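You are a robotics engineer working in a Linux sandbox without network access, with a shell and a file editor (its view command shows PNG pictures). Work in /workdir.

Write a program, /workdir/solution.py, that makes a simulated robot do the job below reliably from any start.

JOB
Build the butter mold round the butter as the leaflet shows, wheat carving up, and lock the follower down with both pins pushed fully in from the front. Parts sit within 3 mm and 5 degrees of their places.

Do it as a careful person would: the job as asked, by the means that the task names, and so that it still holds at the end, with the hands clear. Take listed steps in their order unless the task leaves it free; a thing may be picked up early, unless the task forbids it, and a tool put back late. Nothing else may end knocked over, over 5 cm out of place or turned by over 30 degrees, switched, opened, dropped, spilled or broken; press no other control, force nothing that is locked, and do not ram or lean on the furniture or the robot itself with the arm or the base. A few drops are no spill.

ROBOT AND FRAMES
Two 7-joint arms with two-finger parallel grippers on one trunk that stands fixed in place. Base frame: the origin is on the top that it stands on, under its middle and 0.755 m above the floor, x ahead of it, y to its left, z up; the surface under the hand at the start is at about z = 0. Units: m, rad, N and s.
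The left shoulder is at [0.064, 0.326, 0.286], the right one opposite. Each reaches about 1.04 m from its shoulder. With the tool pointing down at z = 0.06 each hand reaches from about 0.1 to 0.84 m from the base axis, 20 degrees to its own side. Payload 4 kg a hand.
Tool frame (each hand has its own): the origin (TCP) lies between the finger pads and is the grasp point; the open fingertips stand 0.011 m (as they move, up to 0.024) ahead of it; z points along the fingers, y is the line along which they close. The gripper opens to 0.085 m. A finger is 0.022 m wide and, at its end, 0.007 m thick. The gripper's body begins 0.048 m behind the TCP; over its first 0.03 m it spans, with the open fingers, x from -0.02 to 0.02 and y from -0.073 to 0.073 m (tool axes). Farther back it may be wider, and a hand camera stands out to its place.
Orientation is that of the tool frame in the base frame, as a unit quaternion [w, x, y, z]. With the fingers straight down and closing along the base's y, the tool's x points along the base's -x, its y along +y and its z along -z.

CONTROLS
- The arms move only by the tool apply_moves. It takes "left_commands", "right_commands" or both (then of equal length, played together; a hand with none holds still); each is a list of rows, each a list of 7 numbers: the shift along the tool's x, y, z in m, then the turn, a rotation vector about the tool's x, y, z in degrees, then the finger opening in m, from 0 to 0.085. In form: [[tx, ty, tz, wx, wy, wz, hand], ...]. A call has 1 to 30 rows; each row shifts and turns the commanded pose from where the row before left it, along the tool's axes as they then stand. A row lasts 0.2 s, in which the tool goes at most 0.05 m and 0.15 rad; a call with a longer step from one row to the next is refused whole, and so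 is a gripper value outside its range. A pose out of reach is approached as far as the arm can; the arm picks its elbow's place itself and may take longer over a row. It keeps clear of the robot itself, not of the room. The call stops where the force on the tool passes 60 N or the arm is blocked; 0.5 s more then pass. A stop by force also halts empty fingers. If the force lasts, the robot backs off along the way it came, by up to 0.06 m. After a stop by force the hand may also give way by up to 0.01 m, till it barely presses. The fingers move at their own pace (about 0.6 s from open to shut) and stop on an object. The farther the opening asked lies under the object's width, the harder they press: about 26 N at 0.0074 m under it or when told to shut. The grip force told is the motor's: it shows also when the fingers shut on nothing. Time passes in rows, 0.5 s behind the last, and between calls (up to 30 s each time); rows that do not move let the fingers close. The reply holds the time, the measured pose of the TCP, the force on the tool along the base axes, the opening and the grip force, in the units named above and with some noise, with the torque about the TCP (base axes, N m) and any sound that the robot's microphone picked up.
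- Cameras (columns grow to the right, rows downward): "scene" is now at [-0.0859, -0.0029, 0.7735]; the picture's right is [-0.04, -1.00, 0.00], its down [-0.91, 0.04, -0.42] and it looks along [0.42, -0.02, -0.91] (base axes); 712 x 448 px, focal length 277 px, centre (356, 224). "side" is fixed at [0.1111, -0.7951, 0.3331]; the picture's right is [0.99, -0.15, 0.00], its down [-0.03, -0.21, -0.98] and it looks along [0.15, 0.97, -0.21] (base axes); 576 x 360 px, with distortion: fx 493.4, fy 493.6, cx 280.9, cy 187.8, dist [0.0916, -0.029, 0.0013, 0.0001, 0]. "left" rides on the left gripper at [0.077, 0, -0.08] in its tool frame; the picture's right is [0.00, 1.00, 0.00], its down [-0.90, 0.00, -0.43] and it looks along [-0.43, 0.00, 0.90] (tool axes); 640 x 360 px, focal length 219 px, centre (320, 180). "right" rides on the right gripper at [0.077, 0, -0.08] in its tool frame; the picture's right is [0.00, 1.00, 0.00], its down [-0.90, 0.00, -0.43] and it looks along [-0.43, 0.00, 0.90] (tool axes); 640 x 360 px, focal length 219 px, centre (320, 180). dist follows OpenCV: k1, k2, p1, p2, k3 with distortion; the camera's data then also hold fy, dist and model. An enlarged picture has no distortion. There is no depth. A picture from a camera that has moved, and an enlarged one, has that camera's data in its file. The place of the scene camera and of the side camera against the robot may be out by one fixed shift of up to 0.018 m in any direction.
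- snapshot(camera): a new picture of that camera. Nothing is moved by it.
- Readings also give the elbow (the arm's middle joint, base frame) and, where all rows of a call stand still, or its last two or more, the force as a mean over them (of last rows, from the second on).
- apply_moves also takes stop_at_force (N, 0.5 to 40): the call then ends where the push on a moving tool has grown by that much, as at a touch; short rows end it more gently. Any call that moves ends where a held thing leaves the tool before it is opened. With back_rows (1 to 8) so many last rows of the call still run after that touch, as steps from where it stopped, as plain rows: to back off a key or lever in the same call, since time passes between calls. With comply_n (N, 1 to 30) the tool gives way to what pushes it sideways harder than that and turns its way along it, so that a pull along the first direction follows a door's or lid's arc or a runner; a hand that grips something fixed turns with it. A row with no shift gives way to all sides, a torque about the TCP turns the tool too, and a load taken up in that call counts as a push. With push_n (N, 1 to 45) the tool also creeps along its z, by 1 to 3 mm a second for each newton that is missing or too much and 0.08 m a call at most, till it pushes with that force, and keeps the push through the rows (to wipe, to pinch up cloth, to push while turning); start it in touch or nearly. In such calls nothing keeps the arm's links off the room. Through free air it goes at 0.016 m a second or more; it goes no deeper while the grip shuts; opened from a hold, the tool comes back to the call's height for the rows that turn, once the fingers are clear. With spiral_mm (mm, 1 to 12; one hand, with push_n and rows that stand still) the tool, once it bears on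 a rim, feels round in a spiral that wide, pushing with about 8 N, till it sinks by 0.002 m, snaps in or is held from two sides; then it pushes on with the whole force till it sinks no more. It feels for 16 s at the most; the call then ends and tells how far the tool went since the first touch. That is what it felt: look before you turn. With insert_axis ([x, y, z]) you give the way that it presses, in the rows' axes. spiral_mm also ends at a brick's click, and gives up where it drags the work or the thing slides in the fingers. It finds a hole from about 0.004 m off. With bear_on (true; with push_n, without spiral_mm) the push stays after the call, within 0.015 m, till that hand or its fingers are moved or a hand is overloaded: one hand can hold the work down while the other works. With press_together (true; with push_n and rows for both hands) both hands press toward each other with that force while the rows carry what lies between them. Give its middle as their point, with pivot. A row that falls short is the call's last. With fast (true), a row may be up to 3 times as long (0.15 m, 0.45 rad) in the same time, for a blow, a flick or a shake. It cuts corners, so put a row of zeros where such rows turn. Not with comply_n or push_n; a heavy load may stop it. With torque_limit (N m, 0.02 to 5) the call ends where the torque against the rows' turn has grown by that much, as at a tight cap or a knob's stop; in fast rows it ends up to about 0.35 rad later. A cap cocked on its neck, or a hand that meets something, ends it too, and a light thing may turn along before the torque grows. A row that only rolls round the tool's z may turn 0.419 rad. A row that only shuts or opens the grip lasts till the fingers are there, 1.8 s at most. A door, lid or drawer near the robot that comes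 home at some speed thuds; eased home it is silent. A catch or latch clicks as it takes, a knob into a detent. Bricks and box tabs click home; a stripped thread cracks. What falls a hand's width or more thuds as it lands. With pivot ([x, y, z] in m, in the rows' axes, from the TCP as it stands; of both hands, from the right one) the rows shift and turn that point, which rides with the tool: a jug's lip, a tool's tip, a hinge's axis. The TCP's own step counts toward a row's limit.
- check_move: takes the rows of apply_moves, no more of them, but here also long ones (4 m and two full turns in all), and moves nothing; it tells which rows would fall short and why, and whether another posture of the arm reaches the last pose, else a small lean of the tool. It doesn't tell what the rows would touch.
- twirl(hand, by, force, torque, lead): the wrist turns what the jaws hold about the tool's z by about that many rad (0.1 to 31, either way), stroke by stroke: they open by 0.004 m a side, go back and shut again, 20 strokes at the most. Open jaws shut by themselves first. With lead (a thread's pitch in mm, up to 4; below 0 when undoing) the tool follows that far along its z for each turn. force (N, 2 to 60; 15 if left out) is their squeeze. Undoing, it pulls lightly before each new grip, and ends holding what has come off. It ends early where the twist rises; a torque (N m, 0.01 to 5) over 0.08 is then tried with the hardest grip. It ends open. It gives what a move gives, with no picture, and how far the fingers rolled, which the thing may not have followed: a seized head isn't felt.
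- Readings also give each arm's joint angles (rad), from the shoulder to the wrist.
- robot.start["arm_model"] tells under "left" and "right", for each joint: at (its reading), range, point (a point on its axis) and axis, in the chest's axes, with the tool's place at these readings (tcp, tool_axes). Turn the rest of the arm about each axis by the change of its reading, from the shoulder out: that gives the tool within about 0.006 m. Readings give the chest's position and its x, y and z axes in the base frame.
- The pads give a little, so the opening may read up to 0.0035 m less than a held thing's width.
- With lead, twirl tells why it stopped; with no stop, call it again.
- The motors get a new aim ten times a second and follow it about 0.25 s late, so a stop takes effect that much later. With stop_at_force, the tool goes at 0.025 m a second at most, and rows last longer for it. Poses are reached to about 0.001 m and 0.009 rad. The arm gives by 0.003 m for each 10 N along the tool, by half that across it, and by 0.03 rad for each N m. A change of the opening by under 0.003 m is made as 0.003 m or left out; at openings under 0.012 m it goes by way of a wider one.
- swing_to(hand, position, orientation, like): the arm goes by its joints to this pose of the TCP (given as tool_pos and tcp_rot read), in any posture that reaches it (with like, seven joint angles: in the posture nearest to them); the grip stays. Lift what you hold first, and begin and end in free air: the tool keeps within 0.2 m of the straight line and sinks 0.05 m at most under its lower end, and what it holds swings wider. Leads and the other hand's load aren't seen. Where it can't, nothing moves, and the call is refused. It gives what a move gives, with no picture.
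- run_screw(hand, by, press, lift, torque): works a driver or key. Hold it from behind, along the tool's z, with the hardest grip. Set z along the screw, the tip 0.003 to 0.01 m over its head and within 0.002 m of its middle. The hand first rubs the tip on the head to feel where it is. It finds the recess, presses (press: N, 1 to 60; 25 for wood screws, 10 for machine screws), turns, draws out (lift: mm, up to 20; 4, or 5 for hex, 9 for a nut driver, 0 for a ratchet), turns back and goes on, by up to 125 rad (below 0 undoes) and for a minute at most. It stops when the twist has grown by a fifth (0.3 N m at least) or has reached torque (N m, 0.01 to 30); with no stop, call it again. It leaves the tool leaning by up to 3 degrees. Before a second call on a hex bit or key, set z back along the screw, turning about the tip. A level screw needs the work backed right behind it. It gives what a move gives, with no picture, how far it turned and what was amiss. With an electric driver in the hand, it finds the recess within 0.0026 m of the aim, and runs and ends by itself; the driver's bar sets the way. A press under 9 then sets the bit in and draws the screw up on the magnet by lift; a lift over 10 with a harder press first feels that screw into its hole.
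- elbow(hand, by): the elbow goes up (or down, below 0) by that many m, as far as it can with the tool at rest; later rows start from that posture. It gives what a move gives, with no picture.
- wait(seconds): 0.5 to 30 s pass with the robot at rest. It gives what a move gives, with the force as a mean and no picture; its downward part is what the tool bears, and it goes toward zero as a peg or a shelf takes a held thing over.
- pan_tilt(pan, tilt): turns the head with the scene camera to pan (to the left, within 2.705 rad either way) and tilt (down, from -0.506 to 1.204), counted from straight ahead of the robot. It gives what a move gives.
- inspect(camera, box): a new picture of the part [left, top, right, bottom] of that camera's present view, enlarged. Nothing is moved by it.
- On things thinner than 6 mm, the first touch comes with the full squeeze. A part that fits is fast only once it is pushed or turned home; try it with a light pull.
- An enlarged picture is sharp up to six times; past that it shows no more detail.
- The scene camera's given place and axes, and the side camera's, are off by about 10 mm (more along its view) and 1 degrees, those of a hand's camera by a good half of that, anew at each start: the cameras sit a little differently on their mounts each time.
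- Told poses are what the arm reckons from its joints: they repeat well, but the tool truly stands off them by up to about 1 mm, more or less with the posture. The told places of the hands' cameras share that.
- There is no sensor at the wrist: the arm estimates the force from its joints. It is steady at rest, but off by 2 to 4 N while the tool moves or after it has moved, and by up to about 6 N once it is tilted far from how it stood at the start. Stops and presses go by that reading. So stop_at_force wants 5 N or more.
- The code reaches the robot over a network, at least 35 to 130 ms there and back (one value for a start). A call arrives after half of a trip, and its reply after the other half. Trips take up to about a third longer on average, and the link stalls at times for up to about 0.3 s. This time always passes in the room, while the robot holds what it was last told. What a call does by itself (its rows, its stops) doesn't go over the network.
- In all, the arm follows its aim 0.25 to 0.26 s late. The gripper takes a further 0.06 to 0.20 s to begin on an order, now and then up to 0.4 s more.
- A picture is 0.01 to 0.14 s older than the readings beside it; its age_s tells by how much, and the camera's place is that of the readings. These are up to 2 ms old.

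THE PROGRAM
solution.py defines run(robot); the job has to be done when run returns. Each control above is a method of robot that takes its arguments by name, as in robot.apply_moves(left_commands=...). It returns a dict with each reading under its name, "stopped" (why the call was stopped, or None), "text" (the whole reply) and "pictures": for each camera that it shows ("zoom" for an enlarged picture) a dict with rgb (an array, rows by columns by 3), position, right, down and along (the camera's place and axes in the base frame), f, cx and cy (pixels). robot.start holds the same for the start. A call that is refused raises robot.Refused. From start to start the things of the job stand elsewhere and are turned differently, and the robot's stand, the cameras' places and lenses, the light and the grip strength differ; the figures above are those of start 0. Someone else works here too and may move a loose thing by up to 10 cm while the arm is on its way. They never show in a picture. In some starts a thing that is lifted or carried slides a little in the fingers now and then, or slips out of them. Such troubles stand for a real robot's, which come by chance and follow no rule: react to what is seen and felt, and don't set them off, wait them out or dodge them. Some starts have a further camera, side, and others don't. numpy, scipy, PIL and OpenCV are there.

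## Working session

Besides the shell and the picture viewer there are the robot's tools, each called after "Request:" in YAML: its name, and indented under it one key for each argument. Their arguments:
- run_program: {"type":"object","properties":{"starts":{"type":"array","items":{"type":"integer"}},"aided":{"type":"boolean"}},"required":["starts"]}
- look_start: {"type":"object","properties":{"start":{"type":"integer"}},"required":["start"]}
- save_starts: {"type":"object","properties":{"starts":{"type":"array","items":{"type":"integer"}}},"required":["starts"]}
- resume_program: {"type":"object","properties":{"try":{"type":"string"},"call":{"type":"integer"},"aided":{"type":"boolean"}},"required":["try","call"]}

Start 0 reads:
clock: 0.0
left_tool_pos: [0.3946, 0.2368, 0.3405]
left_tcp_rot: [0.001, -0.001, 1.0, 0.0]
left_force: [0.0, 0.0, 0.0]
left_ft_torque: [0.0, 0.0, 0.0]
left_width: 0.0851
left_gripper_force: 0.2
left_joint angles: [2.281, -0.59, 1.354, 1.684, 0.574, 1.593, 2.187]
left_elbow: [0.217, 0.4971, 0.6389]
right_tool_pos: [0.4395, -0.1347, 0.3141]
right_tcp_rot: [0.0, -0.001, 1.0, 0.0]
right_force: [0.0, 0.0, 0.0]
right_ft_torque: [0.0, 0.0, 0.0]
right_width: 0.0851
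right_gripper_force: 0.0
right_joint angles: [0.005, 0.361, -0.672, 1.475, 0.227, 1.384, 2.454]
right_elbow: [0.2048, -0.336, 0.6811]
chest position: [-0.0002, 0.0001, 0.2858]
chest axes: [[1.0, 0.0, 0.0], [0.0, 1.0, 0.0], [0.0, 0.0, 1.0]]
head pan, tilt: [-0.038, 1.138]
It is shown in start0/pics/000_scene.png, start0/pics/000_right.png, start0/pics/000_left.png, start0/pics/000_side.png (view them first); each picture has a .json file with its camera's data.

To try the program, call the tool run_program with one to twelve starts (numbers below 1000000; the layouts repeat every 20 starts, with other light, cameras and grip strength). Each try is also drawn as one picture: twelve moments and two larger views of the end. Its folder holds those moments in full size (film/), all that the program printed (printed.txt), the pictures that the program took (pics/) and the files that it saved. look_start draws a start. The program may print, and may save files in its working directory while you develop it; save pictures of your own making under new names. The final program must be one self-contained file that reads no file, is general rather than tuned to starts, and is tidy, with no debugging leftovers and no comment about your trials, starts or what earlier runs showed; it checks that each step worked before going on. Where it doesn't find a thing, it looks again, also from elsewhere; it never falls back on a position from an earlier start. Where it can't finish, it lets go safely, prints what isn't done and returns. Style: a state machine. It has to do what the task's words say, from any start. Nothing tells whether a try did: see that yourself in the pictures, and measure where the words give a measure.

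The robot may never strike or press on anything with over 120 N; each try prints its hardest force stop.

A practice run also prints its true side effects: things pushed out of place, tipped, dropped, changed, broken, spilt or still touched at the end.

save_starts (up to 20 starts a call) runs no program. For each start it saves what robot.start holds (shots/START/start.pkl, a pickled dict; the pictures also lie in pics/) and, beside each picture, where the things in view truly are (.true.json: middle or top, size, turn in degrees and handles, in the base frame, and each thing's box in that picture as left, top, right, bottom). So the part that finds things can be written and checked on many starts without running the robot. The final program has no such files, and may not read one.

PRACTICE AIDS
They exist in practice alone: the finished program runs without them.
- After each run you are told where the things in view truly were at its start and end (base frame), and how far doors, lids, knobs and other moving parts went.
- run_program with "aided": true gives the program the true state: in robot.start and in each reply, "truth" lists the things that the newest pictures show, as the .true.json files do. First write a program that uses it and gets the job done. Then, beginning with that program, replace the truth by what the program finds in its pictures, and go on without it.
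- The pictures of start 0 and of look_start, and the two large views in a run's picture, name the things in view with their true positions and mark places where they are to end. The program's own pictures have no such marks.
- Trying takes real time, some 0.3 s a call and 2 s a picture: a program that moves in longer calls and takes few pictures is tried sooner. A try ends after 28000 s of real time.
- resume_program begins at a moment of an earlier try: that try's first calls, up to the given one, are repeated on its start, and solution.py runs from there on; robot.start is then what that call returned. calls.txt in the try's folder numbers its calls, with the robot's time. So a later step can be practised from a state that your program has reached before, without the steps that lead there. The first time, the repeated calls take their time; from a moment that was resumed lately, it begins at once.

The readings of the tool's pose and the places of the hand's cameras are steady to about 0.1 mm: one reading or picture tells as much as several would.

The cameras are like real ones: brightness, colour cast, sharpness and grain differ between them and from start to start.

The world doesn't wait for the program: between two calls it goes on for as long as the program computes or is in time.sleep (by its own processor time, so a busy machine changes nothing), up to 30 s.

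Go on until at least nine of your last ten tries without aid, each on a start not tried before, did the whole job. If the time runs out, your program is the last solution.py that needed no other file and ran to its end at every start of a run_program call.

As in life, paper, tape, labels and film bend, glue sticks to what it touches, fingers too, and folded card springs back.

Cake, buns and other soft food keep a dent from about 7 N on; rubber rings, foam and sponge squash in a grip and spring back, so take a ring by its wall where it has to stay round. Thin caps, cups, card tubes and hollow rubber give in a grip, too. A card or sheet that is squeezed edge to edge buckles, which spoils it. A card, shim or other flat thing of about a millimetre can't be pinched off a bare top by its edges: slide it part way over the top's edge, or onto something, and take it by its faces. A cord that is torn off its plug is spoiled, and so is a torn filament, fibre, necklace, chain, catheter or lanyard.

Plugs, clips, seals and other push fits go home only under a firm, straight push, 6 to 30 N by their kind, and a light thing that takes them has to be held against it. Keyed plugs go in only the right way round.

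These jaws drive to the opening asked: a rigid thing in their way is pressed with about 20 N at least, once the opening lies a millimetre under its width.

```bash
cd /workdir; ls -laR . | head -50; cat start0/pics/*.json; nproc; free -g; python3 -V
```

```text
.:
total 16
drwxr-xr-x  4 agent agent 4096 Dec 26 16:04 .
drwxr-xr-x 22 root  root  4096 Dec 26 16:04 ..
drwxr-xr-x  2 agent agent 4096 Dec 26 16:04 pics
drwxr-xr-x  3 agent agent 4096 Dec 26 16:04 start0

./pics:
total 8
drwxr-xr-x 2 agent agent 4096 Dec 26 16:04 .
drwxr-xr-x 4 agent agent 4096 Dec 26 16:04 ..

./start0:
total 12
drwxr-xr-x 3 agent agent 4096 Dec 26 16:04 .
drwxr-xr-x 4 agent agent 4096 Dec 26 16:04 ..
drwxr-xr-x 2 agent agent 4096 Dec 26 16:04 pics

./start0/pics:
total 1420
drwxr-xr-x 2 agent agent   4096 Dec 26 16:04 .
drwxr-xr-x 3 agent agent   4096 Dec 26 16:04 ..
-rw-r--r-- 1 agent agent    192 Jan  1  1970 000_left.json
-rw-r--r-- 1 agent agent 325901 Jan  1  1970 000_left.png
-rw-r--r-- 1 agent agent    193 Jan  1  1970 000_right.json
-rw-r--r-- 1 agent agent 369380 Jan  1  1970 000_right.png
-rw-r--r-- 1 agent agent    200 Jan  1  1970 000_scene.json
-rw-r--r-- 1 agent agent 432171 Jan  1  1970 000_scene.png
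-rw-r--r-- 1 agent agent    275 Jan  1  1970 000_side.json
-rw-r--r-- 1 agent agent 292338 Jan  1  1970 000_side.png
{"position": [0.3168, 0.2379, 0.4199], "right": [-0.0002, 1.0, 0.0005], "down": [0.9019, 0.0, 0.4319], "along": [0.4319, 0.0005, -0.9019], "f": 219.1, "cx": 320.0, "cy": 180.0, "age_s": 0.041}{"position": [0.3618, -0.1344, 0.3943], "right": [0.0, 1.0, 0.0003], "down": [0.9026, -0.0001, 0.4304], "along": [0.4304, 0.0003, -0.9026], "f": 219.1, "cx": 320.0, "cy": 180.0, "age_s": 0.043}{"position": [-0.0859, -0.0029, 0.7735], "right": [-0.0391, -0.9992, 0.0], "down": [-0.9074, 0.0355, -0.4187], "along": [0.4184, -0.0164, -0.9081], "f": 277.4, "cx": 356.0, "cy": 224.0, "age_s": 0.02}{"position": [0.1111, -0.7951, 0.3331], "right": [0.9888, -0.1493, 0.0], "down": [-0.0315, -0.209, -0.9774], "along": [0.1459, 0.9665, -0.2114], "f": 493.4, "cx": 280.9, "cy": 187.8, "fy": 493.6, "dist": [0.0916, -0.029, 0.0013, 0.0001, 0], "model": "radial", "age_s": 0.045}2
               total        used        free      shared  buff/cache   available
Mem:               3           0           3           0           0           3
Swap:              0           0           0
Python 3.13.15
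```

View /workdir/start0/pics/000_scene.png

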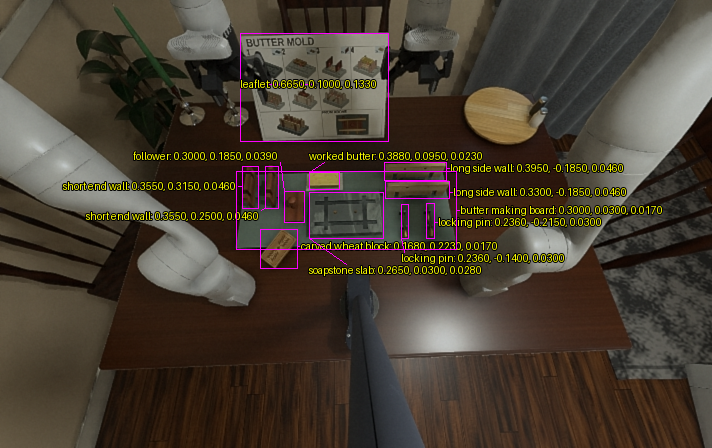

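View /workdir/start0/pics/000_right.png

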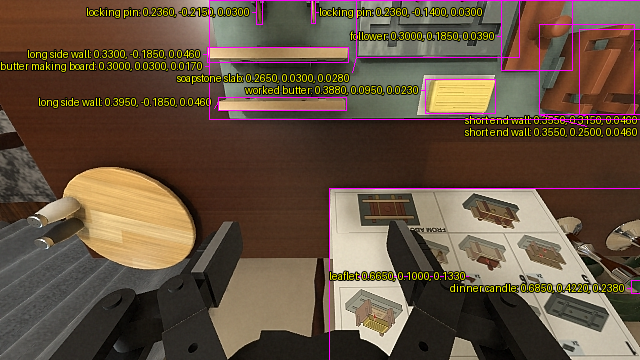

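View /workdir/start0/pics/000_left.png

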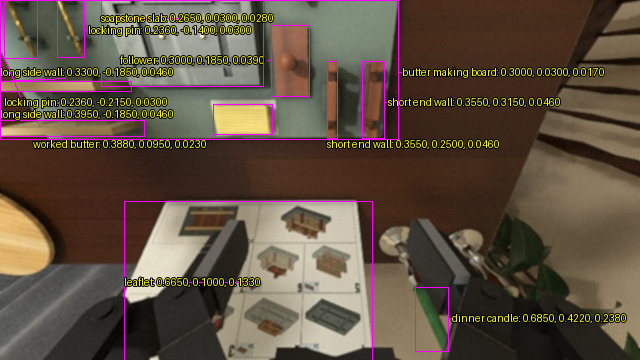

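View /workdir/start0/pics/000_side.png

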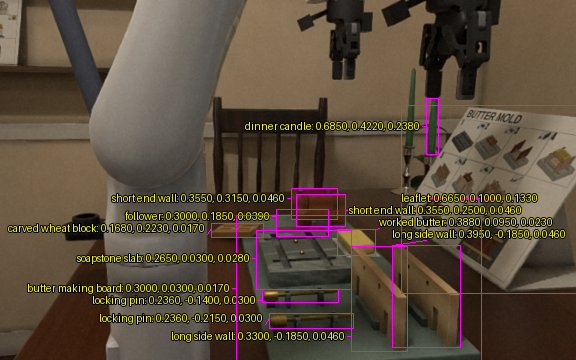

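Request:
save_starts:
  starts: [0,1,2,3,4,5,6,7,8,9,10,11,12,13,14,15,16,17,18,19]

```text
shots/0: start.pkl, pics/000_scene.true.json, pics/000_right.true.json, pics/000_left.true.json, pics/000_side.true.json
shots/1: start.pkl, pics/000_scene.true.json, pics/000_right.true.json, pics/000_left.true.json, pics/000_side.true.json
shots/2: start.pkl, pics/000_scene.true.json, pics/000_right.true.json, pics/000_left.true.json, pics/000_side.true.json
shots/3: start.pkl, pics/000_scene.true.json, pics/000_right.true.json, pics/000_left.true.json, pics/000_side.true.json
shots/4: start.pkl, pics/000_scene.true.json, pics/000_right.true.json, pics/000_left.true.json, pics/000_side.true.json
shots/5: start.pkl, pics/000_scene.true.json, pics/000_right.true.json, pics/000_left.true.json, pics/000_side.true.json
shots/6: start.pkl, pics/000_scene.true.json, pics/000_right.true.json, pics/000_left.true.json, pics/000_side.true.json
shots/7: start.pkl, pics/000_scene.true.json, pics/000_right.true.json, pics/000_left.true.json, pics/000_side.true.json
shots/8: start.pkl, pics/000_scene.true.json, pics/000_right.true.json, pics/000_left.true.json, pics/000_side.true.json
shots/9: start.pkl, pics/000_scene.true.json, pics/000_right.true.json, pics/000_left.true.json, pics/000_side.true.json
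shots/10: start.pkl, pics/000_scene.true.json, pics/000_right.true.json, pics/000_left.true.json, pics/000_side.true.json
shots/11: start.pkl, pics/000_scene.true.json, pics/000_right.true.json, pics/000_left.true.json, pics/000_side.true.json
shots/12: start.pkl, pics/000_scene.true.json, pics/000_right.true.json, pics/000_left.true.json, pics/000_side.true.json
shots/13: start.pkl, pics/000_scene.true.json, pics/000_right.true.json, pics/000_left.true.json, pics/000_side.true.json
shots/14: start.pkl, pics/000_scene.true.json, pics/000_right.true.json, pics/000_left.true.json, pics/000_side.true.json
shots/15: start.pkl, pics/000_scene.true.json, pics/000_right.true.json, pics/000_left.true.json, pics/000_side.true.json
shots/16: start.pkl, pics/000_scene.true.json, pics/000_right.true.json, pics/000_left.true.json, pics/000_side.true.json
shots/17: start.pkl, pics/000_scene.true.json, pics/000_right.true.json, pics/000_left.true.json, pics/000_side.true.json
shots/18: start.pkl, pics/000_scene.true.json, pics/000_right.true.json, pics/000_left.true.json, pics/000_side.true.json
shots/19: start.pkl, pics/000_scene.true.json, pics/000_right.true.json, pics/000_left.true.json, pics/000_side.true.json
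```

```bash
cd /workdir; ls -R shots | head -40; cat shots/0/pics/*scene.true.json; python3 -c "
import pickle
d=pickle.load(open('shots/0/start.pkl','rb'))
for k,v in d.items():
    if k!='pictures': print(k,':',v)
for k,v in d['pictures'].items(): print(k,{a:b for a,b in v.items() if a!='rgb'})
"; pip list 2>/dev/null
```

```text
shots:
0
1
10
11
12
13
14
15
16
17
18
19
2
3
4
5
6
7
8
9

shots/0:
pics
start.pkl

shots/0/pics:
000_left.json
000_left.png
000_left.true.json
000_right.json
000_right.png
000_right.true.json
000_scene.json
000_scene.png
000_scene.true.json
000_side.json
000_side.png
000_side.true.json

{"time_s": 0.0, "things": [{"name": "carved wheat block", "centre": [0.168, 0.223, 0.017], "size": [0.1, 0.054, 0.012], "yaw": 142.0, "tilt": 11, "foot_top_z": [0.0, 0.033], "box": [260, 229, 297, 268]}, {"name": "short end wall", "centre": [0.355, 0.315, 0.046], "size": [0.108, 0.012, 0.068], "yaw": 0.0, "tilt": 0, "foot_top_z": [0.012, 0.08], "box": [242, 166, 258, 208]}, {"name": "long side wall", "centre": [0.33, -0.185, 0.046], "size": [0.18, 0.012, 0.068], "yaw": -90.0, "tilt": 0, "foot_top_z": [0.012, 0.08], "box": [385, 181, 449, 198]}, {"name": "locking pin", "centre": [0.236, -0.14, 0.03], "size": [0.016, 0.016, 0.108], "yaw": -90.0, "tilt": 90, "foot_top_z": [0.022, 0.038], "box": [401, 204, 408, 238]}, {"name": "short end wall", "centre": [0.355, 0.25, 0.046], "size": [0.108, 0.012, 0.068], "yaw": 0.0, "tilt": 0, "foot_top_z": [0.012, 0.08], "box": [265, 166, 278, 208]}, {"name": "long side wall", "centre": [0.395, -0.185, 0.046], "size": [0.18, 0.012, 0.068], "yaw": -90.0, "tilt": 0, "foot_top_z": [0.012, 0.08], "box": [384, 162, 446, 180]}, {"name": "locking pin", "centre": [0.236, -0.215, 0.03], "size": [0.016, 0.016, 0.108], "yaw": -90.0, "tilt":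 90, "foot_top_z": [0.022, 0.038], "box": [426, 203, 434, 238]}, {"name": "worked butter", "centre": [0.388, 0.095, 0.023], "size": [0.095, 0.05, 0.022], "yaw": -90.0, "tilt": 0, "foot_top_z": [0.012, 0.034], "box": [309, 172, 339, 189]}, {"name": "follower", "centre": [0.3, 0.185, 0.039], "size": [0.101, 0.055, 0.054], "yaw": 0.0, "tilt": 0, "foot_top_z": [0.012, 0.066], "box": [284, 191, 304, 222]}, {"name": "dinner candle", "centre": [0.685, 0.422, 0.238], "size": [0.241, 0.021, 0.022], "yaw": 118.0, "tilt": 92, "foot_top_z": [0.117, 0.359]}, {"name": "butter making board", "centre": [0.3, 0.03, 0.017], "size": [0.64, 0.25, 0.034], "yaw": -90.0, "tilt": 0, "foot_top_z": [0.0, 0.034], "box": [236, 171, 456, 249]}, {"name": "soapstone slab", "centre": [0.265, 0.03, 0.028], "size": [0.21, 0.132, 0.032], "yaw": -90.0, "tilt": 0, "foot_top_z": [0.012, 0.044], "box": [309, 192, 383, 238]}, {"name": "leaflet", "centre": [0.665, 0.1, 0.133], "size": [0.42, 0.193, 0.265], "yaw": -90.0, "tilt": 0, "foot_top_z": [0.0, 0.265], "box": [240, 33, 388, 141]}]}stopped : None
text : clock: 0.0
left_tool_pos: [0.3946, 0.2368, 0.3405]
left_tcp_rot: [0.001, -0.001, 1.0, 0.0]
left_force: [0.0, 0.0, 0.0]
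left_ft_torque: [0.0, 0.0, 0.0]
left_width: 0.0851
left_gripper_force: 0.2
left_joint angles: [2.281, -0.59, 1.354, 1.684, 0.574, 1.593, 2.187]
left_elbow: [0.217, 0.4971, 0.6389]
right_tool_pos: [0.4395, -0.1347, 0.3141]
right_tcp_rot: [0.0, -0.001, 1.0, 0.0]
right_force: [0.0, 0.0, 0.0]
right_ft_torque: [0.0, 0.0, 0.0]
right_width: 0.0851
right_gripper_force: 0.0
right_joint angles: [0.005, 0.361, -0.672, 1.475, 0.227, 1.384, 2.454]
right_elbow: [0.2048, -0.336, 0.6811]
chest position: [-0.0002, 0.0001, 0.2858]
chest axes: [[1.0, 0.0, 0.0], [0.0, 1.0, 0.0], [0.0, 0.0, 1.0]]
head pan, tilt: [-0.038, 1.138]
clock : 0.0
left_tool_pos : [0.3946, 0.2368, 0.3405]
left_tcp_rot : [0.001, -0.001, 1.0, 0.0]
left_force : [0.0, 0.0, 0.0]
left_ft_torque : [0.0, 0.0, 0.0]
left_width : 0.0851
left_gripper_force : 0.2
left_joint angles : [2.281, -0.59, 1.354, 1.684, 0.574, 1.593, 2.187]
left_elbow : [0.217, 0.4971, 0.6389]
right_tool_pos : [0.4395, -0.1347, 0.3141]
right_tcp_rot : [0.0, -0.001, 1.0, 0.0]
right_force : [0.0, 0.0, 0.0]
right_ft_torque : [0.0, 0.0, 0.0]
right_width : 0.0851
right_gripper_force : 0.0
right_joint angles : [0.005, 0.361, -0.672, 1.475, 0.227, 1.384, 2.454]
right_elbow : [0.2048, -0.336, 0.6811]
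chest position : [-0.0002, 0.0001, 0.2858]
chest axes : [[1.0, 0.0, 0.0], [0.0, 1.0, 0.0], [0.0, 0.0, 1.0]]
head pan, tilt : [-0.038, 1.138]
arm_model : {'left': {'at': [2.28149, -0.5894, 1.35455, 1.68494, 0.57456, 1.59349, 2.18672], 'range': [[-3.05433, 3.05433], [-2.19911, 2.19911], [-3.05433, 3.05433], [0.03491, 2.53073], [-3.05433, 3.05433], [-2.04204, 2.04204], [-3.05433, 3.05433]], 'point': [[0.06, 0.33, -0.1283], [0.0641, 0.3265, 0.0], [0.1452, 0.411, 0.1749], [0.2171, 0.4966, 0.3533], [0.3332, 0.3236, 0.3617], [0.3944, 0.2371, 0.3642], [0.3944, 0.2369, 0.1967]], 'axis': [[0.0, 0.0, -1.0], [0.7579, -0.6524, 0.0], [0.3626, 0.4213, 0.8313], [0.6923, 0.4754, -0.5429], [0.5785, -0.8153, 0.0237], [0.8155, 0.5787, 0.0006], [0.0011, -0.0005, -1.0]], 'slides': [False, False, False, False, False, False, False], 'tcp': [0.3946, 0.2368, 0.0547], 'tool_axes': [[-1.0, -0.0012, -0.0011], [-0.0012, 1.0, -0.0005], [0.0011, -0.0005, -1.0]]}, 'right': {'at': [0.00559, 0.36146, -0.67265, 1.47568, 0.22672, 1.38387, 2.45376], 'range': [[-3.05433, 3.05433], [-2.19911, 2.19911], [-3.05433, 3.05433], [0.03491, 2.53073], [-3.05433, 3.05433], [-2.04204, 2.04204], [-3.05433, 3.05433]], 'point': [[0.06, -0.33, -0.1283], [0.06, -0.3354, 0.0], [0.1345, -0.3413, 0.1968], [0.2051, -0.336, 0.395], [0.3594, -0.2008, 0.3576], [0.4397, -0.1345, 0.3378], [0.4395, -0.1345, 0.1704]], 'axis': [[0.0, 0.0, 1.0], [-0.0055, 1.0, 0.0], [-0.3536, -0.002, -0.9354], [-0.5872, 0.7789, 0.2203], [-0.7584, -0.6245, 0.1864], [-0.6357, 0.7719, -0.0006], [0.0002, 0.0009, 1.0]], 'slides': [False, False, False, False, False, False, False], 'tcp': [0.4395, -0.1347, 0.0283], 'tool_axes': [[-1.0, -0.0011, 0.0002], [-0.0011, 1.0, -0.0009], [-0.0002, -0.0009, -1.0]]}}
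scene {'position': array([-0.0859, -0.0029,  0.7735]), 'right': array([-0.0391, -0.9992,  0.    ]), 'down': array([-0.9074,  0.0355, -0.4187]), 'along': array([ 0.4184, -0.0164, -0.9081]), 'f': 277.4, 'cx': 356.0, 'cy': 224.0, 'age_s': 0.02}
right {'position': array([ 0.3618, -0.1344,  0.3943]), 'right': array([0.e+00, 1.e+00, 3.e-04]), 'down': array([ 9.026e-01, -1.000e-04,  4.304e-01]), 'along': array([ 4.304e-01,  3.000e-04, -9.026e-01]), 'f': 219.1, 'cx': 320.0, 'cy': 180.0, 'age_s': 0.043}
left {'position': array([0.3168, 0.2379, 0.4199]), 'right': array([-2.e-04,  1.e+00,  5.e-04]), 'down': array([0.9019, 0.    , 0.4319]), 'along': array([ 4.319e-01,  5.000e-04, -9.019e-01]), 'f': 219.1, 'cx': 320.0, 'cy': 180.0, 'age_s': 0.041}
side {'position': array([ 0.1111, -0.7951,  0.3331]), 'right': array([ 0.9888, -0.1493,  0.    ]), 'down': array([-0.0315, -0.209 , -0.9774]), 'along': array([ 0.1459,  0.9665, -0.2114]), 'f': 493.4, 'cx': 280.9, 'cy': 187.8, 'fy': 493.6, 'dist': array([ 0.0916, -0.029 ,  0.0013,  0.0001,  0.    ]), 'model': 'radial', 'age_s': 0.045}
```

```bash
cd /workdir; cat > summ.py <<'E'
import json,glob,pickle
for s in range(20):
    seen={}
    for f in glob.glob(f'shots/{s}/pics/*.true.json'):
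        for t in json.load(open(f))['things']:
            seen[(t['name'],tuple(t['centre']))]=t
    d=pickle.load(open(f'shots/{s}/start.pkl','rb'))
    print('==',s,list(d['pictures']),d['left_tool_pos'],d['right_tool_pos'],d['head pan, tilt'],d['chest position'])
    for k in sorted(seen):
        t=seen[k]; print('  ',t['name'],t['centre'],t['size'],t['yaw'],t['tilt'],t['foot_top_z'], {a:b for a,b in t.items() if a not in('name','centre','size','yaw','tilt','foot_top_z','box')} or '')
E
python3 summ.py; python3 -c "
import numpy, scipy, cv2, PIL; print(numpy.__version__, scipy.__version__, cv2.__version__, PIL.__version__)
import importlib
for m in ['matplotlib','mujoco','skimage','sklearn','torch','numba']:
    try: importlib.import_module(m); print(m,'ok')
    except Exception as e: print(m,'no')
"
```

```text
== 0 ['scene', 'right', 'left', 'side'] [0.3946, 0.2368, 0.3405] [0.4395, -0.1347, 0.3141] [-0.038, 1.138] [-0.0002, 0.0001, 0.2858]
   butter making board [0.3, 0.03, 0.017] [0.64, 0.25, 0.034] -90.0 0 [0.0, 0.034] 
   carved wheat block [0.168, 0.223, 0.017] [0.1, 0.054, 0.012] 142.0 11 [0.0, 0.033] 
   dinner candle [0.685, 0.422, 0.238] [0.241, 0.021, 0.022] 118.0 92 [0.117, 0.359] 
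   follower [0.3, 0.185, 0.039] [0.101, 0.055, 0.054] 0.0 0 [0.012, 0.066] 
   leaflet [0.665, 0.1, 0.133] [0.42, 0.193, 0.265] -90.0 0 [0.0, 0.265] 
   locking pin [0.236, -0.215, 0.03] [0.016, 0.016, 0.108] -90.0 90 [0.022, 0.038] 
   locking pin [0.236, -0.14, 0.03] [0.016, 0.016, 0.108] -90.0 90 [0.022, 0.038] 
   long side wall [0.33, -0.185, 0.046] [0.18, 0.012, 0.068] -90.0 0 [0.012, 0.08] 
   long side wall [0.395, -0.185, 0.046] [0.18, 0.012, 0.068] -90.0 0 [0.012, 0.08] 
   short end wall [0.355, 0.25, 0.046] [0.108, 0.012, 0.068] 0.0 0 [0.012, 0.08] 
   short end wall [0.355, 0.315, 0.046] [0.108, 0.012, 0.068] 0.0 0 [0.012, 0.08] 
   soapstone slab [0.265, 0.03, 0.028] [0.21, 0.132, 0.032] -90.0 0 [0.012, 0.044] 
   worked butter [0.388, 0.095, 0.023] [0.095, 0.05, 0.022] -90.0 0 [0.012, 0.034] 
== 1 ['scene', 'right', 'left', 'side'] [0.4229, 0.1802, 0.3217] [0.4304, -0.1635, 0.3452] [-0.147, 1.047] [-0.0, 0.0001, 0.2858]
   butter making board [0.25, -0.02, 0.017] [0.64, 0.25, 0.034] -90.0 0 [0.0, 0.034] 
   candlestick [0.601, 0.37, 0.07] [0.09, 0.09, 0.14] -122.0 0 [0.0, 0.14] 
   carved wheat block [0.188, 0.265, 0.018] [0.1, 0.054, 0.012] -97.0 0 [0.012, 0.024] 
   dinner candle [0.602, 0.371, 0.238] [0.241, 0.021, 0.022] 63.0 92 [0.117, 0.359] 
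   dinner candle [0.645, 0.539, 0.238] [0.241, 0.021, 0.022] 95.0 92 [0.117, 0.359] 
   follower [0.25, 0.135, 0.039] [0.101, 0.055, 0.054] 0.0 0 [0.012, 0.066] 
   leaflet [0.615, 0.05, 0.133] [0.42, 0.193, 0.265] -90.0 0 [0.0, 0.265] 
   locking pin [0.186, -0.265, 0.03] [0.016, 0.016, 0.108] -90.0 90 [0.022, 0.038] 
   locking pin [0.186, -0.19, 0.03] [0.016, 0.016, 0.108] -90.0 90 [0.022, 0.038] 
   long side wall [0.28, -0.235, 0.046] [0.18, 0.012, 0.068] -90.0 0 [0.012, 0.08] 
   long side wall [0.345, -0.235, 0.046] [0.18, 0.012, 0.068] -90.0 0 [0.012, 0.08] 
   short end wall [0.305, 0.2, 0.046] [0.108, 0.012, 0.068] 0.0 0 [0.012, 0.08] 
   short end wall [0.305, 0.265, 0.046] [0.108, 0.012, 0.068] 0.0 0 [0.012, 0.08] 
   soapstone slab [0.215, -0.02, 0.028] [0.21, 0.132, 0.032] -90.0 0 [0.012, 0.044] 
   worked butter [0.338, 0.045, 0.023] [0.095, 0.05, 0.022] -90.0 0 [0.012, 0.034] 
== 2 ['scene', 'right', 'left', 'side'] [0.4102, 0.2085, 0.3068] [0.42, -0.1867, 0.3167] [-0.127, 1.201] [0.0002, -0.0, 0.2856]
   butter making board [0.25, -0.02, 0.017] [0.64, 0.25, 0.034] -90.0 0 [0.0, 0.034] 
   candlestick [0.629, 0.388, 0.07] [0.09, 0.09, 0.14] -91.0 0 [0.0, 0.14] 
   carved wheat block [0.199, 0.252, 0.018] [0.1, 0.054, 0.012] -86.0 0 [0.012, 0.024] 
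   dinner candle [0.624, 0.541, 0.238] [0.241, 0.021, 0.022] 85.0 92 [0.117, 0.359] 
   dinner candle [0.628, 0.39, 0.238] [0.241, 0.021, 0.022] 93.0 92 [0.117, 0.359] 
   follower [0.25, 0.135, 0.039] [0.101, 0.055, 0.054] 0.0 0 [0.012, 0.066] 
   leaflet [0.615, 0.05, 0.133] [0.42, 0.193, 0.265] -90.0 0 [0.0, 0.265] 
   locking pin [0.186, -0.265, 0.03] [0.016, 0.016, 0.108] -90.0 90 [0.022, 0.038] 
   locking pin [0.186, -0.19, 0.03] [0.016, 0.016, 0.108] -90.0 90 [0.022, 0.038] 
   long side wall [0.28, -0.235, 0.046] [0.18, 0.012, 0.068] -90.0 0 [0.012, 0.08] 
   long side wall [0.345, -0.235, 0.046] [0.18, 0.012, 0.068] -90.0 0 [0.012, 0.08] 
   short end wall [0.305, 0.2, 0.046] [0.108, 0.012, 0.068] 0.0 0 [0.012, 0.08] 
   short end wall [0.305, 0.265, 0.046] [0.108, 0.012, 0.068] 0.0 0 [0.012, 0.08] 
   soapstone slab [0.215, -0.02, 0.028] [0.21, 0.132, 0.032] -90.0 0 [0.012, 0.044] 
   worked butter [0.355, -0.021, 0.023] [0.095, 0.05, 0.022] -96.0 0 [0.012, 0.034] 
== 3 ['scene', 'right', 'left', 'side'] [0.4102, 0.2069, 0.3305] [0.4301, -0.1616, 0.3565] [0.019, 1.089] [-0.0, 0.0, 0.2857]
   butter making board [0.3, -0.02, 0.017] [0.64, 0.25, 0.034] -90.0 0 [0.0, 0.034] 
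   candlestick [0.683, 0.394, 0.07] [0.09, 0.09, 0.14] -116.0 0 [0.0, 0.14] 
   carved wheat block [0.222, 0.257, 0.018] [0.1, 0.054, 0.012] 60.0 0 [0.012, 0.024] 
   dinner candle [0.644, 0.537, 0.238] [0.241, 0.021, 0.022] 95.0 92 [0.117, 0.359] 
   dinner candle [0.683, 0.396, 0.238] [0.241, 0.021, 0.022] 68.0 92 [0.117, 0.359] 
   follower [0.3, 0.135, 0.039] [0.101, 0.055, 0.054] 0.0 0 [0.012, 0.066] 
   leaflet [0.665, 0.05, 0.133] [0.42, 0.193, 0.265] -90.0 0 [0.0, 0.265] 
   locking pin [0.236, -0.265, 0.03] [0.016, 0.016, 0.108] -90.0 90 [0.022, 0.038] 
   locking pin [0.236, -0.19, 0.03] [0.016, 0.016, 0.108] -90.0 90 [0.022, 0.038] 
   long side wall [0.33, -0.235, 0.046] [0.18, 0.012, 0.068] -90.0 0 [0.012, 0.08] 
   long side wall [0.395, -0.235, 0.046] [0.18, 0.012, 0.068] -90.0 0 [0.012, 0.08] 
   short end wall [0.355, 0.2, 0.046] [0.108, 0.012, 0.068] 0.0 0 [0.012, 0.08] 
   short end wall [0.355, 0.265, 0.046] [0.108, 0.012, 0.068] 0.0 0 [0.012, 0.08] 
   soapstone slab [0.265, -0.02, 0.028] [0.21, 0.132, 0.032] -90.0 0 [0.012, 0.044] 
   worked butter [0.39, 0.029, 0.023] [0.095, 0.05, 0.022] -105.0 0 [0.012, 0.034] 
== 4 ['scene', 'right', 'left', 'side'] [0.4619, 0.2869, 0.3076] [0.3749, -0.029, 0.3589] [0.175, 1.065] [0.0001, -0.0, 0.2859]
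   butter making board [0.3, 0.03, 0.017] [0.64, 0.25, 0.034] -90.0 0 [0.0, 0.034] 
   candlestick [0.629, 0.572, 0.07] [0.09, 0.09, 0.14] -65.0 0 [0.0, 0.14] 
   candlestick [0.693, 0.417, 0.07] [0.09, 0.09, 0.14] -75.0 0 [0.0, 0.14] 
   carved wheat block [0.196, 0.317, 0.018] [0.1, 0.054, 0.012] 178.0 0 [0.012, 0.024] 
   dinner candle [0.628, 0.573, 0.238] [0.241, 0.021, 0.022] 119.0 92 [0.117, 0.359] 
   dinner candle [0.693, 0.418, 0.238] [0.241, 0.021, 0.022] 109.0 92 [0.117, 0.359] 
   follower [0.3, 0.185, 0.039] [0.101, 0.055, 0.054] 0.0 0 [0.012, 0.066] 
   leaflet [0.665, 0.1, 0.133] [0.42, 0.193, 0.265] -90.0 0 [0.0, 0.265] 
   locking pin [0.236, -0.215, 0.03] [0.016, 0.016, 0.108] -90.0 90 [0.022, 0.038] 
   locking pin [0.236, -0.14, 0.03] [0.016, 0.016, 0.108] -90.0 90 [0.022, 0.038] 
   long side wall [0.33, -0.185, 0.046] [0.18, 0.012, 0.068] -90.0 0 [0.012, 0.08] 
   long side wall [0.395, -0.185, 0.046] [0.18, 0.012, 0.068] -90.0 0 [0.012, 0.08] 
   short end wall [0.355, 0.25, 0.046] [0.108, 0.012, 0.068] 0.0 0 [0.012, 0.08] 
   short end wall [0.355, 0.315, 0.046] [0.108, 0.012, 0.068] 0.0 0 [0.012, 0.08] 
   soapstone slab [0.265, 0.03, 0.028] [0.21, 0.132, 0.032] -90.0 0 [0.012, 0.044] 
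   worked butter [0.388, 0.095, 0.023] [0.095, 0.05, 0.022] -90.0 0 [0.012, 0.034] 
== 5 ['scene', 'right', 'left', 'side'] [0.5028, 0.2079, 0.2845] [0.4257, -0.1733, 0.2603] [0.342, 1.012] [-0.0001, 0.0, 0.2858]
   butter making board [0.25, -0.02, 0.017] [0.64, 0.25, 0.034] -90.0 0 [0.0, 0.034] 
   candlestick [0.6, 0.353, 0.07] [0.09, 0.09, 0.14] -96.0 0 [0.0, 0.14] 
   candlestick [0.618, 0.528, 0.07] [0.09, 0.09, 0.14] -62.0 0 [0.0, 0.14] 
   carved wheat block [0.181, 0.259, 0.018] [0.1, 0.054, 0.012] 55.0 0 [0.012, 0.024] 
   dinner candle [0.6, 0.354, 0.238] [0.241, 0.021, 0.022] 88.0 92 [0.117, 0.359] 
   dinner candle [0.617, 0.529, 0.238] [0.241, 0.021, 0.022] 122.0 92 [0.117, 0.359] 
   follower [0.25, 0.135, 0.039] [0.101, 0.055, 0.054] 0.0 0 [0.012, 0.066] 
   leaflet [0.615, 0.05, 0.133] [0.42, 0.193, 0.265] -90.0 0 [0.0, 0.265] 
   locking pin [0.186, -0.265, 0.03] [0.016, 0.016, 0.108] -90.0 90 [0.022, 0.038] 
   locking pin [0.186, -0.19, 0.03] [0.016, 0.016, 0.108] -90.0 90 [0.022, 0.038] 
   long side wall [0.28, -0.235, 0.046] [0.18, 0.012, 0.068] -90.0 0 [0.012, 0.08] 
   long side wall [0.345, -0.235, 0.046] [0.18, 0.012, 0.068] -90.0 0 [0.012, 0.08] 
   short end wall [0.305, 0.2, 0.046] [0.108, 0.012, 0.068] 0.0 0 [0.012, 0.08] 
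   short end wall [0.305, 0.265, 0.046] [0.108, 0.012, 0.068] 0.0 0 [0.012, 0.08] 
   soapstone slab [0.215, -0.02, 0.028] [0.21, 0.132, 0.032] -90.0 0 [0.012, 0.044] 
   worked butter [0.338, 0.045, 0.023] [0.095, 0.05, 0.022] -90.0 0 [0.012, 0.034] 
== 6 ['scene', 'right', 'left', 'side'] [0.3837, 0.2542, 0.3471] [0.4511, -0.0896, 0.2808] [0.188, 1.094] [0.0002, 0.0001, 0.2857]
   butter making board [0.3, 0.03, 0.017] [0.64, 0.25, 0.034] -90.0 0 [0.0, 0.034] 
   carved wheat block [0.176, 0.225, 0.018] [0.1, 0.054, 0.012] -109.0 0 [0.012, 0.024] 
   follower [0.3, 0.185, 0.039] [0.101, 0.055, 0.054] 0.0 0 [0.012, 0.066] 
   leaflet [0.665, 0.1, 0.133] [0.42, 0.193, 0.265] -90.0 0 [0.0, 0.265] 
   locking pin [0.236, -0.215, 0.03] [0.016, 0.016, 0.108] -90.0 90 [0.022, 0.038] 
   locking pin [0.236, -0.14, 0.03] [0.016, 0.016, 0.108] -90.0 90 [0.022, 0.038] 
   long side wall [0.33, -0.185, 0.046] [0.18, 0.012, 0.068] -90.0 0 [0.012, 0.08] 
   long side wall [0.395, -0.185, 0.046] [0.18, 0.012, 0.068] -90.0 0 [0.012, 0.08] 
   short end wall [0.355, 0.25, 0.046] [0.108, 0.012, 0.068] 0.0 0 [0.012, 0.08] 
   short end wall [0.355, 0.315, 0.046] [0.108, 0.012, 0.068] 0.0 0 [0.012, 0.08] 
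   soapstone slab [0.265, 0.03, 0.028] [0.21, 0.132, 0.032] -90.0 0 [0.012, 0.044] 
   worked butter [0.388, 0.095, 0.023] [0.095, 0.05, 0.022] -90.0 0 [0.012, 0.034] 
== 7 ['scene', 'right', 'left', 'side'] [0.4351, 0.1481, 0.2922] [0.4694, -0.2742, 0.2686] [-0.131, 1.091] [-0.0001, 0.0003, 0.2859]
   butter making board [0.3, -0.07, 0.017] [0.64, 0.25, 0.034] -90.0 0 [0.0, 0.034] 
   candlestick [0.648, 0.318, 0.07] [0.09, 0.09, 0.14] -111.0 0 [0.0, 0.14] 
   carved wheat block [0.225, 0.18, 0.018] [0.1, 0.054, 0.012] -90.0 0 [0.012, 0.024] 
   dinner candle [0.648, 0.319, 0.238] [0.241, 0.021, 0.022] 73.0 92 [0.117, 0.359] 
   dinner candle [0.661, 0.495, 0.238] [0.241, 0.021, 0.022] 91.0 92 [0.117, 0.359] 
   follower [0.3, 0.085, 0.039] [0.101, 0.055, 0.054] 0.0 0 [0.012, 0.066] 
   leaflet [0.665, 0.0, 0.133] [0.42, 0.193, 0.265] -90.0 0 [0.0, 0.265] 
   locking pin [0.236, -0.315, 0.03] [0.016, 0.016, 0.108] -90.0 90 [0.022, 0.038] 
   locking pin [0.236, -0.24, 0.03] [0.016, 0.016, 0.108] -90.0 90 [0.022, 0.038] 
   long side wall [0.33, -0.285, 0.046] [0.18, 0.012, 0.068] -90.0 0 [0.012, 0.08] 
   long side wall [0.395, -0.285, 0.046] [0.18, 0.012, 0.068] -90.0 0 [0.012, 0.08] 
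2.3.5 1.16.1 4.12.0 12.3.0
matplotlib no
mujoco ok
skimage no
sklearn no
torch no
numba noTraceback (most recent call last):
  File "/workdir/summ.py", line 10, in <module>
    t=seen[k]; print('  ',t['name'],t['centre'],t['size'],t['yaw'],t['tilt'],t['foot_top_z'], {a:b for a,b in t.items() if a not in('name','centre','size','yaw','tilt','foot_top_z','box')} or '')
                                                ~^^^^^^^^
KeyError: 'size'
```

```bash
cd /workdir; mkdir -p v; python3 -c "
import cv2,numpy as np
ims=[]
for s in range(20):
    im=cv2.imread(f'shots/{s}/pics/000_scene.png'); print(im.shape)
    ims.append(im)
for k in range(0,20,6):
    sub=ims[k:k+6]
    while len(sub)<6: sub.append(np.zeros_like(ims[0]))
    cv2.imwrite(f'v/sc{k}.png',np.vstack([np.hstack(sub[i:i+2]) for i in (0,2,4)]))
"
```

```text
(448, 712, 3)
(448, 712, 3)
(448, 712, 3)
(448, 712, 3)
(448, 712, 3)
(448, 712, 3)
(448, 712, 3)
(448, 712, 3)
(448, 712, 3)
(448, 712, 3)
(448, 712, 3)
(448, 712, 3)
(448, 712, 3)
(448, 712, 3)
(448, 712, 3)
(448, 712, 3)
(448, 712, 3)
(448, 712, 3)
(448, 712, 3)
(448, 712, 3)
```

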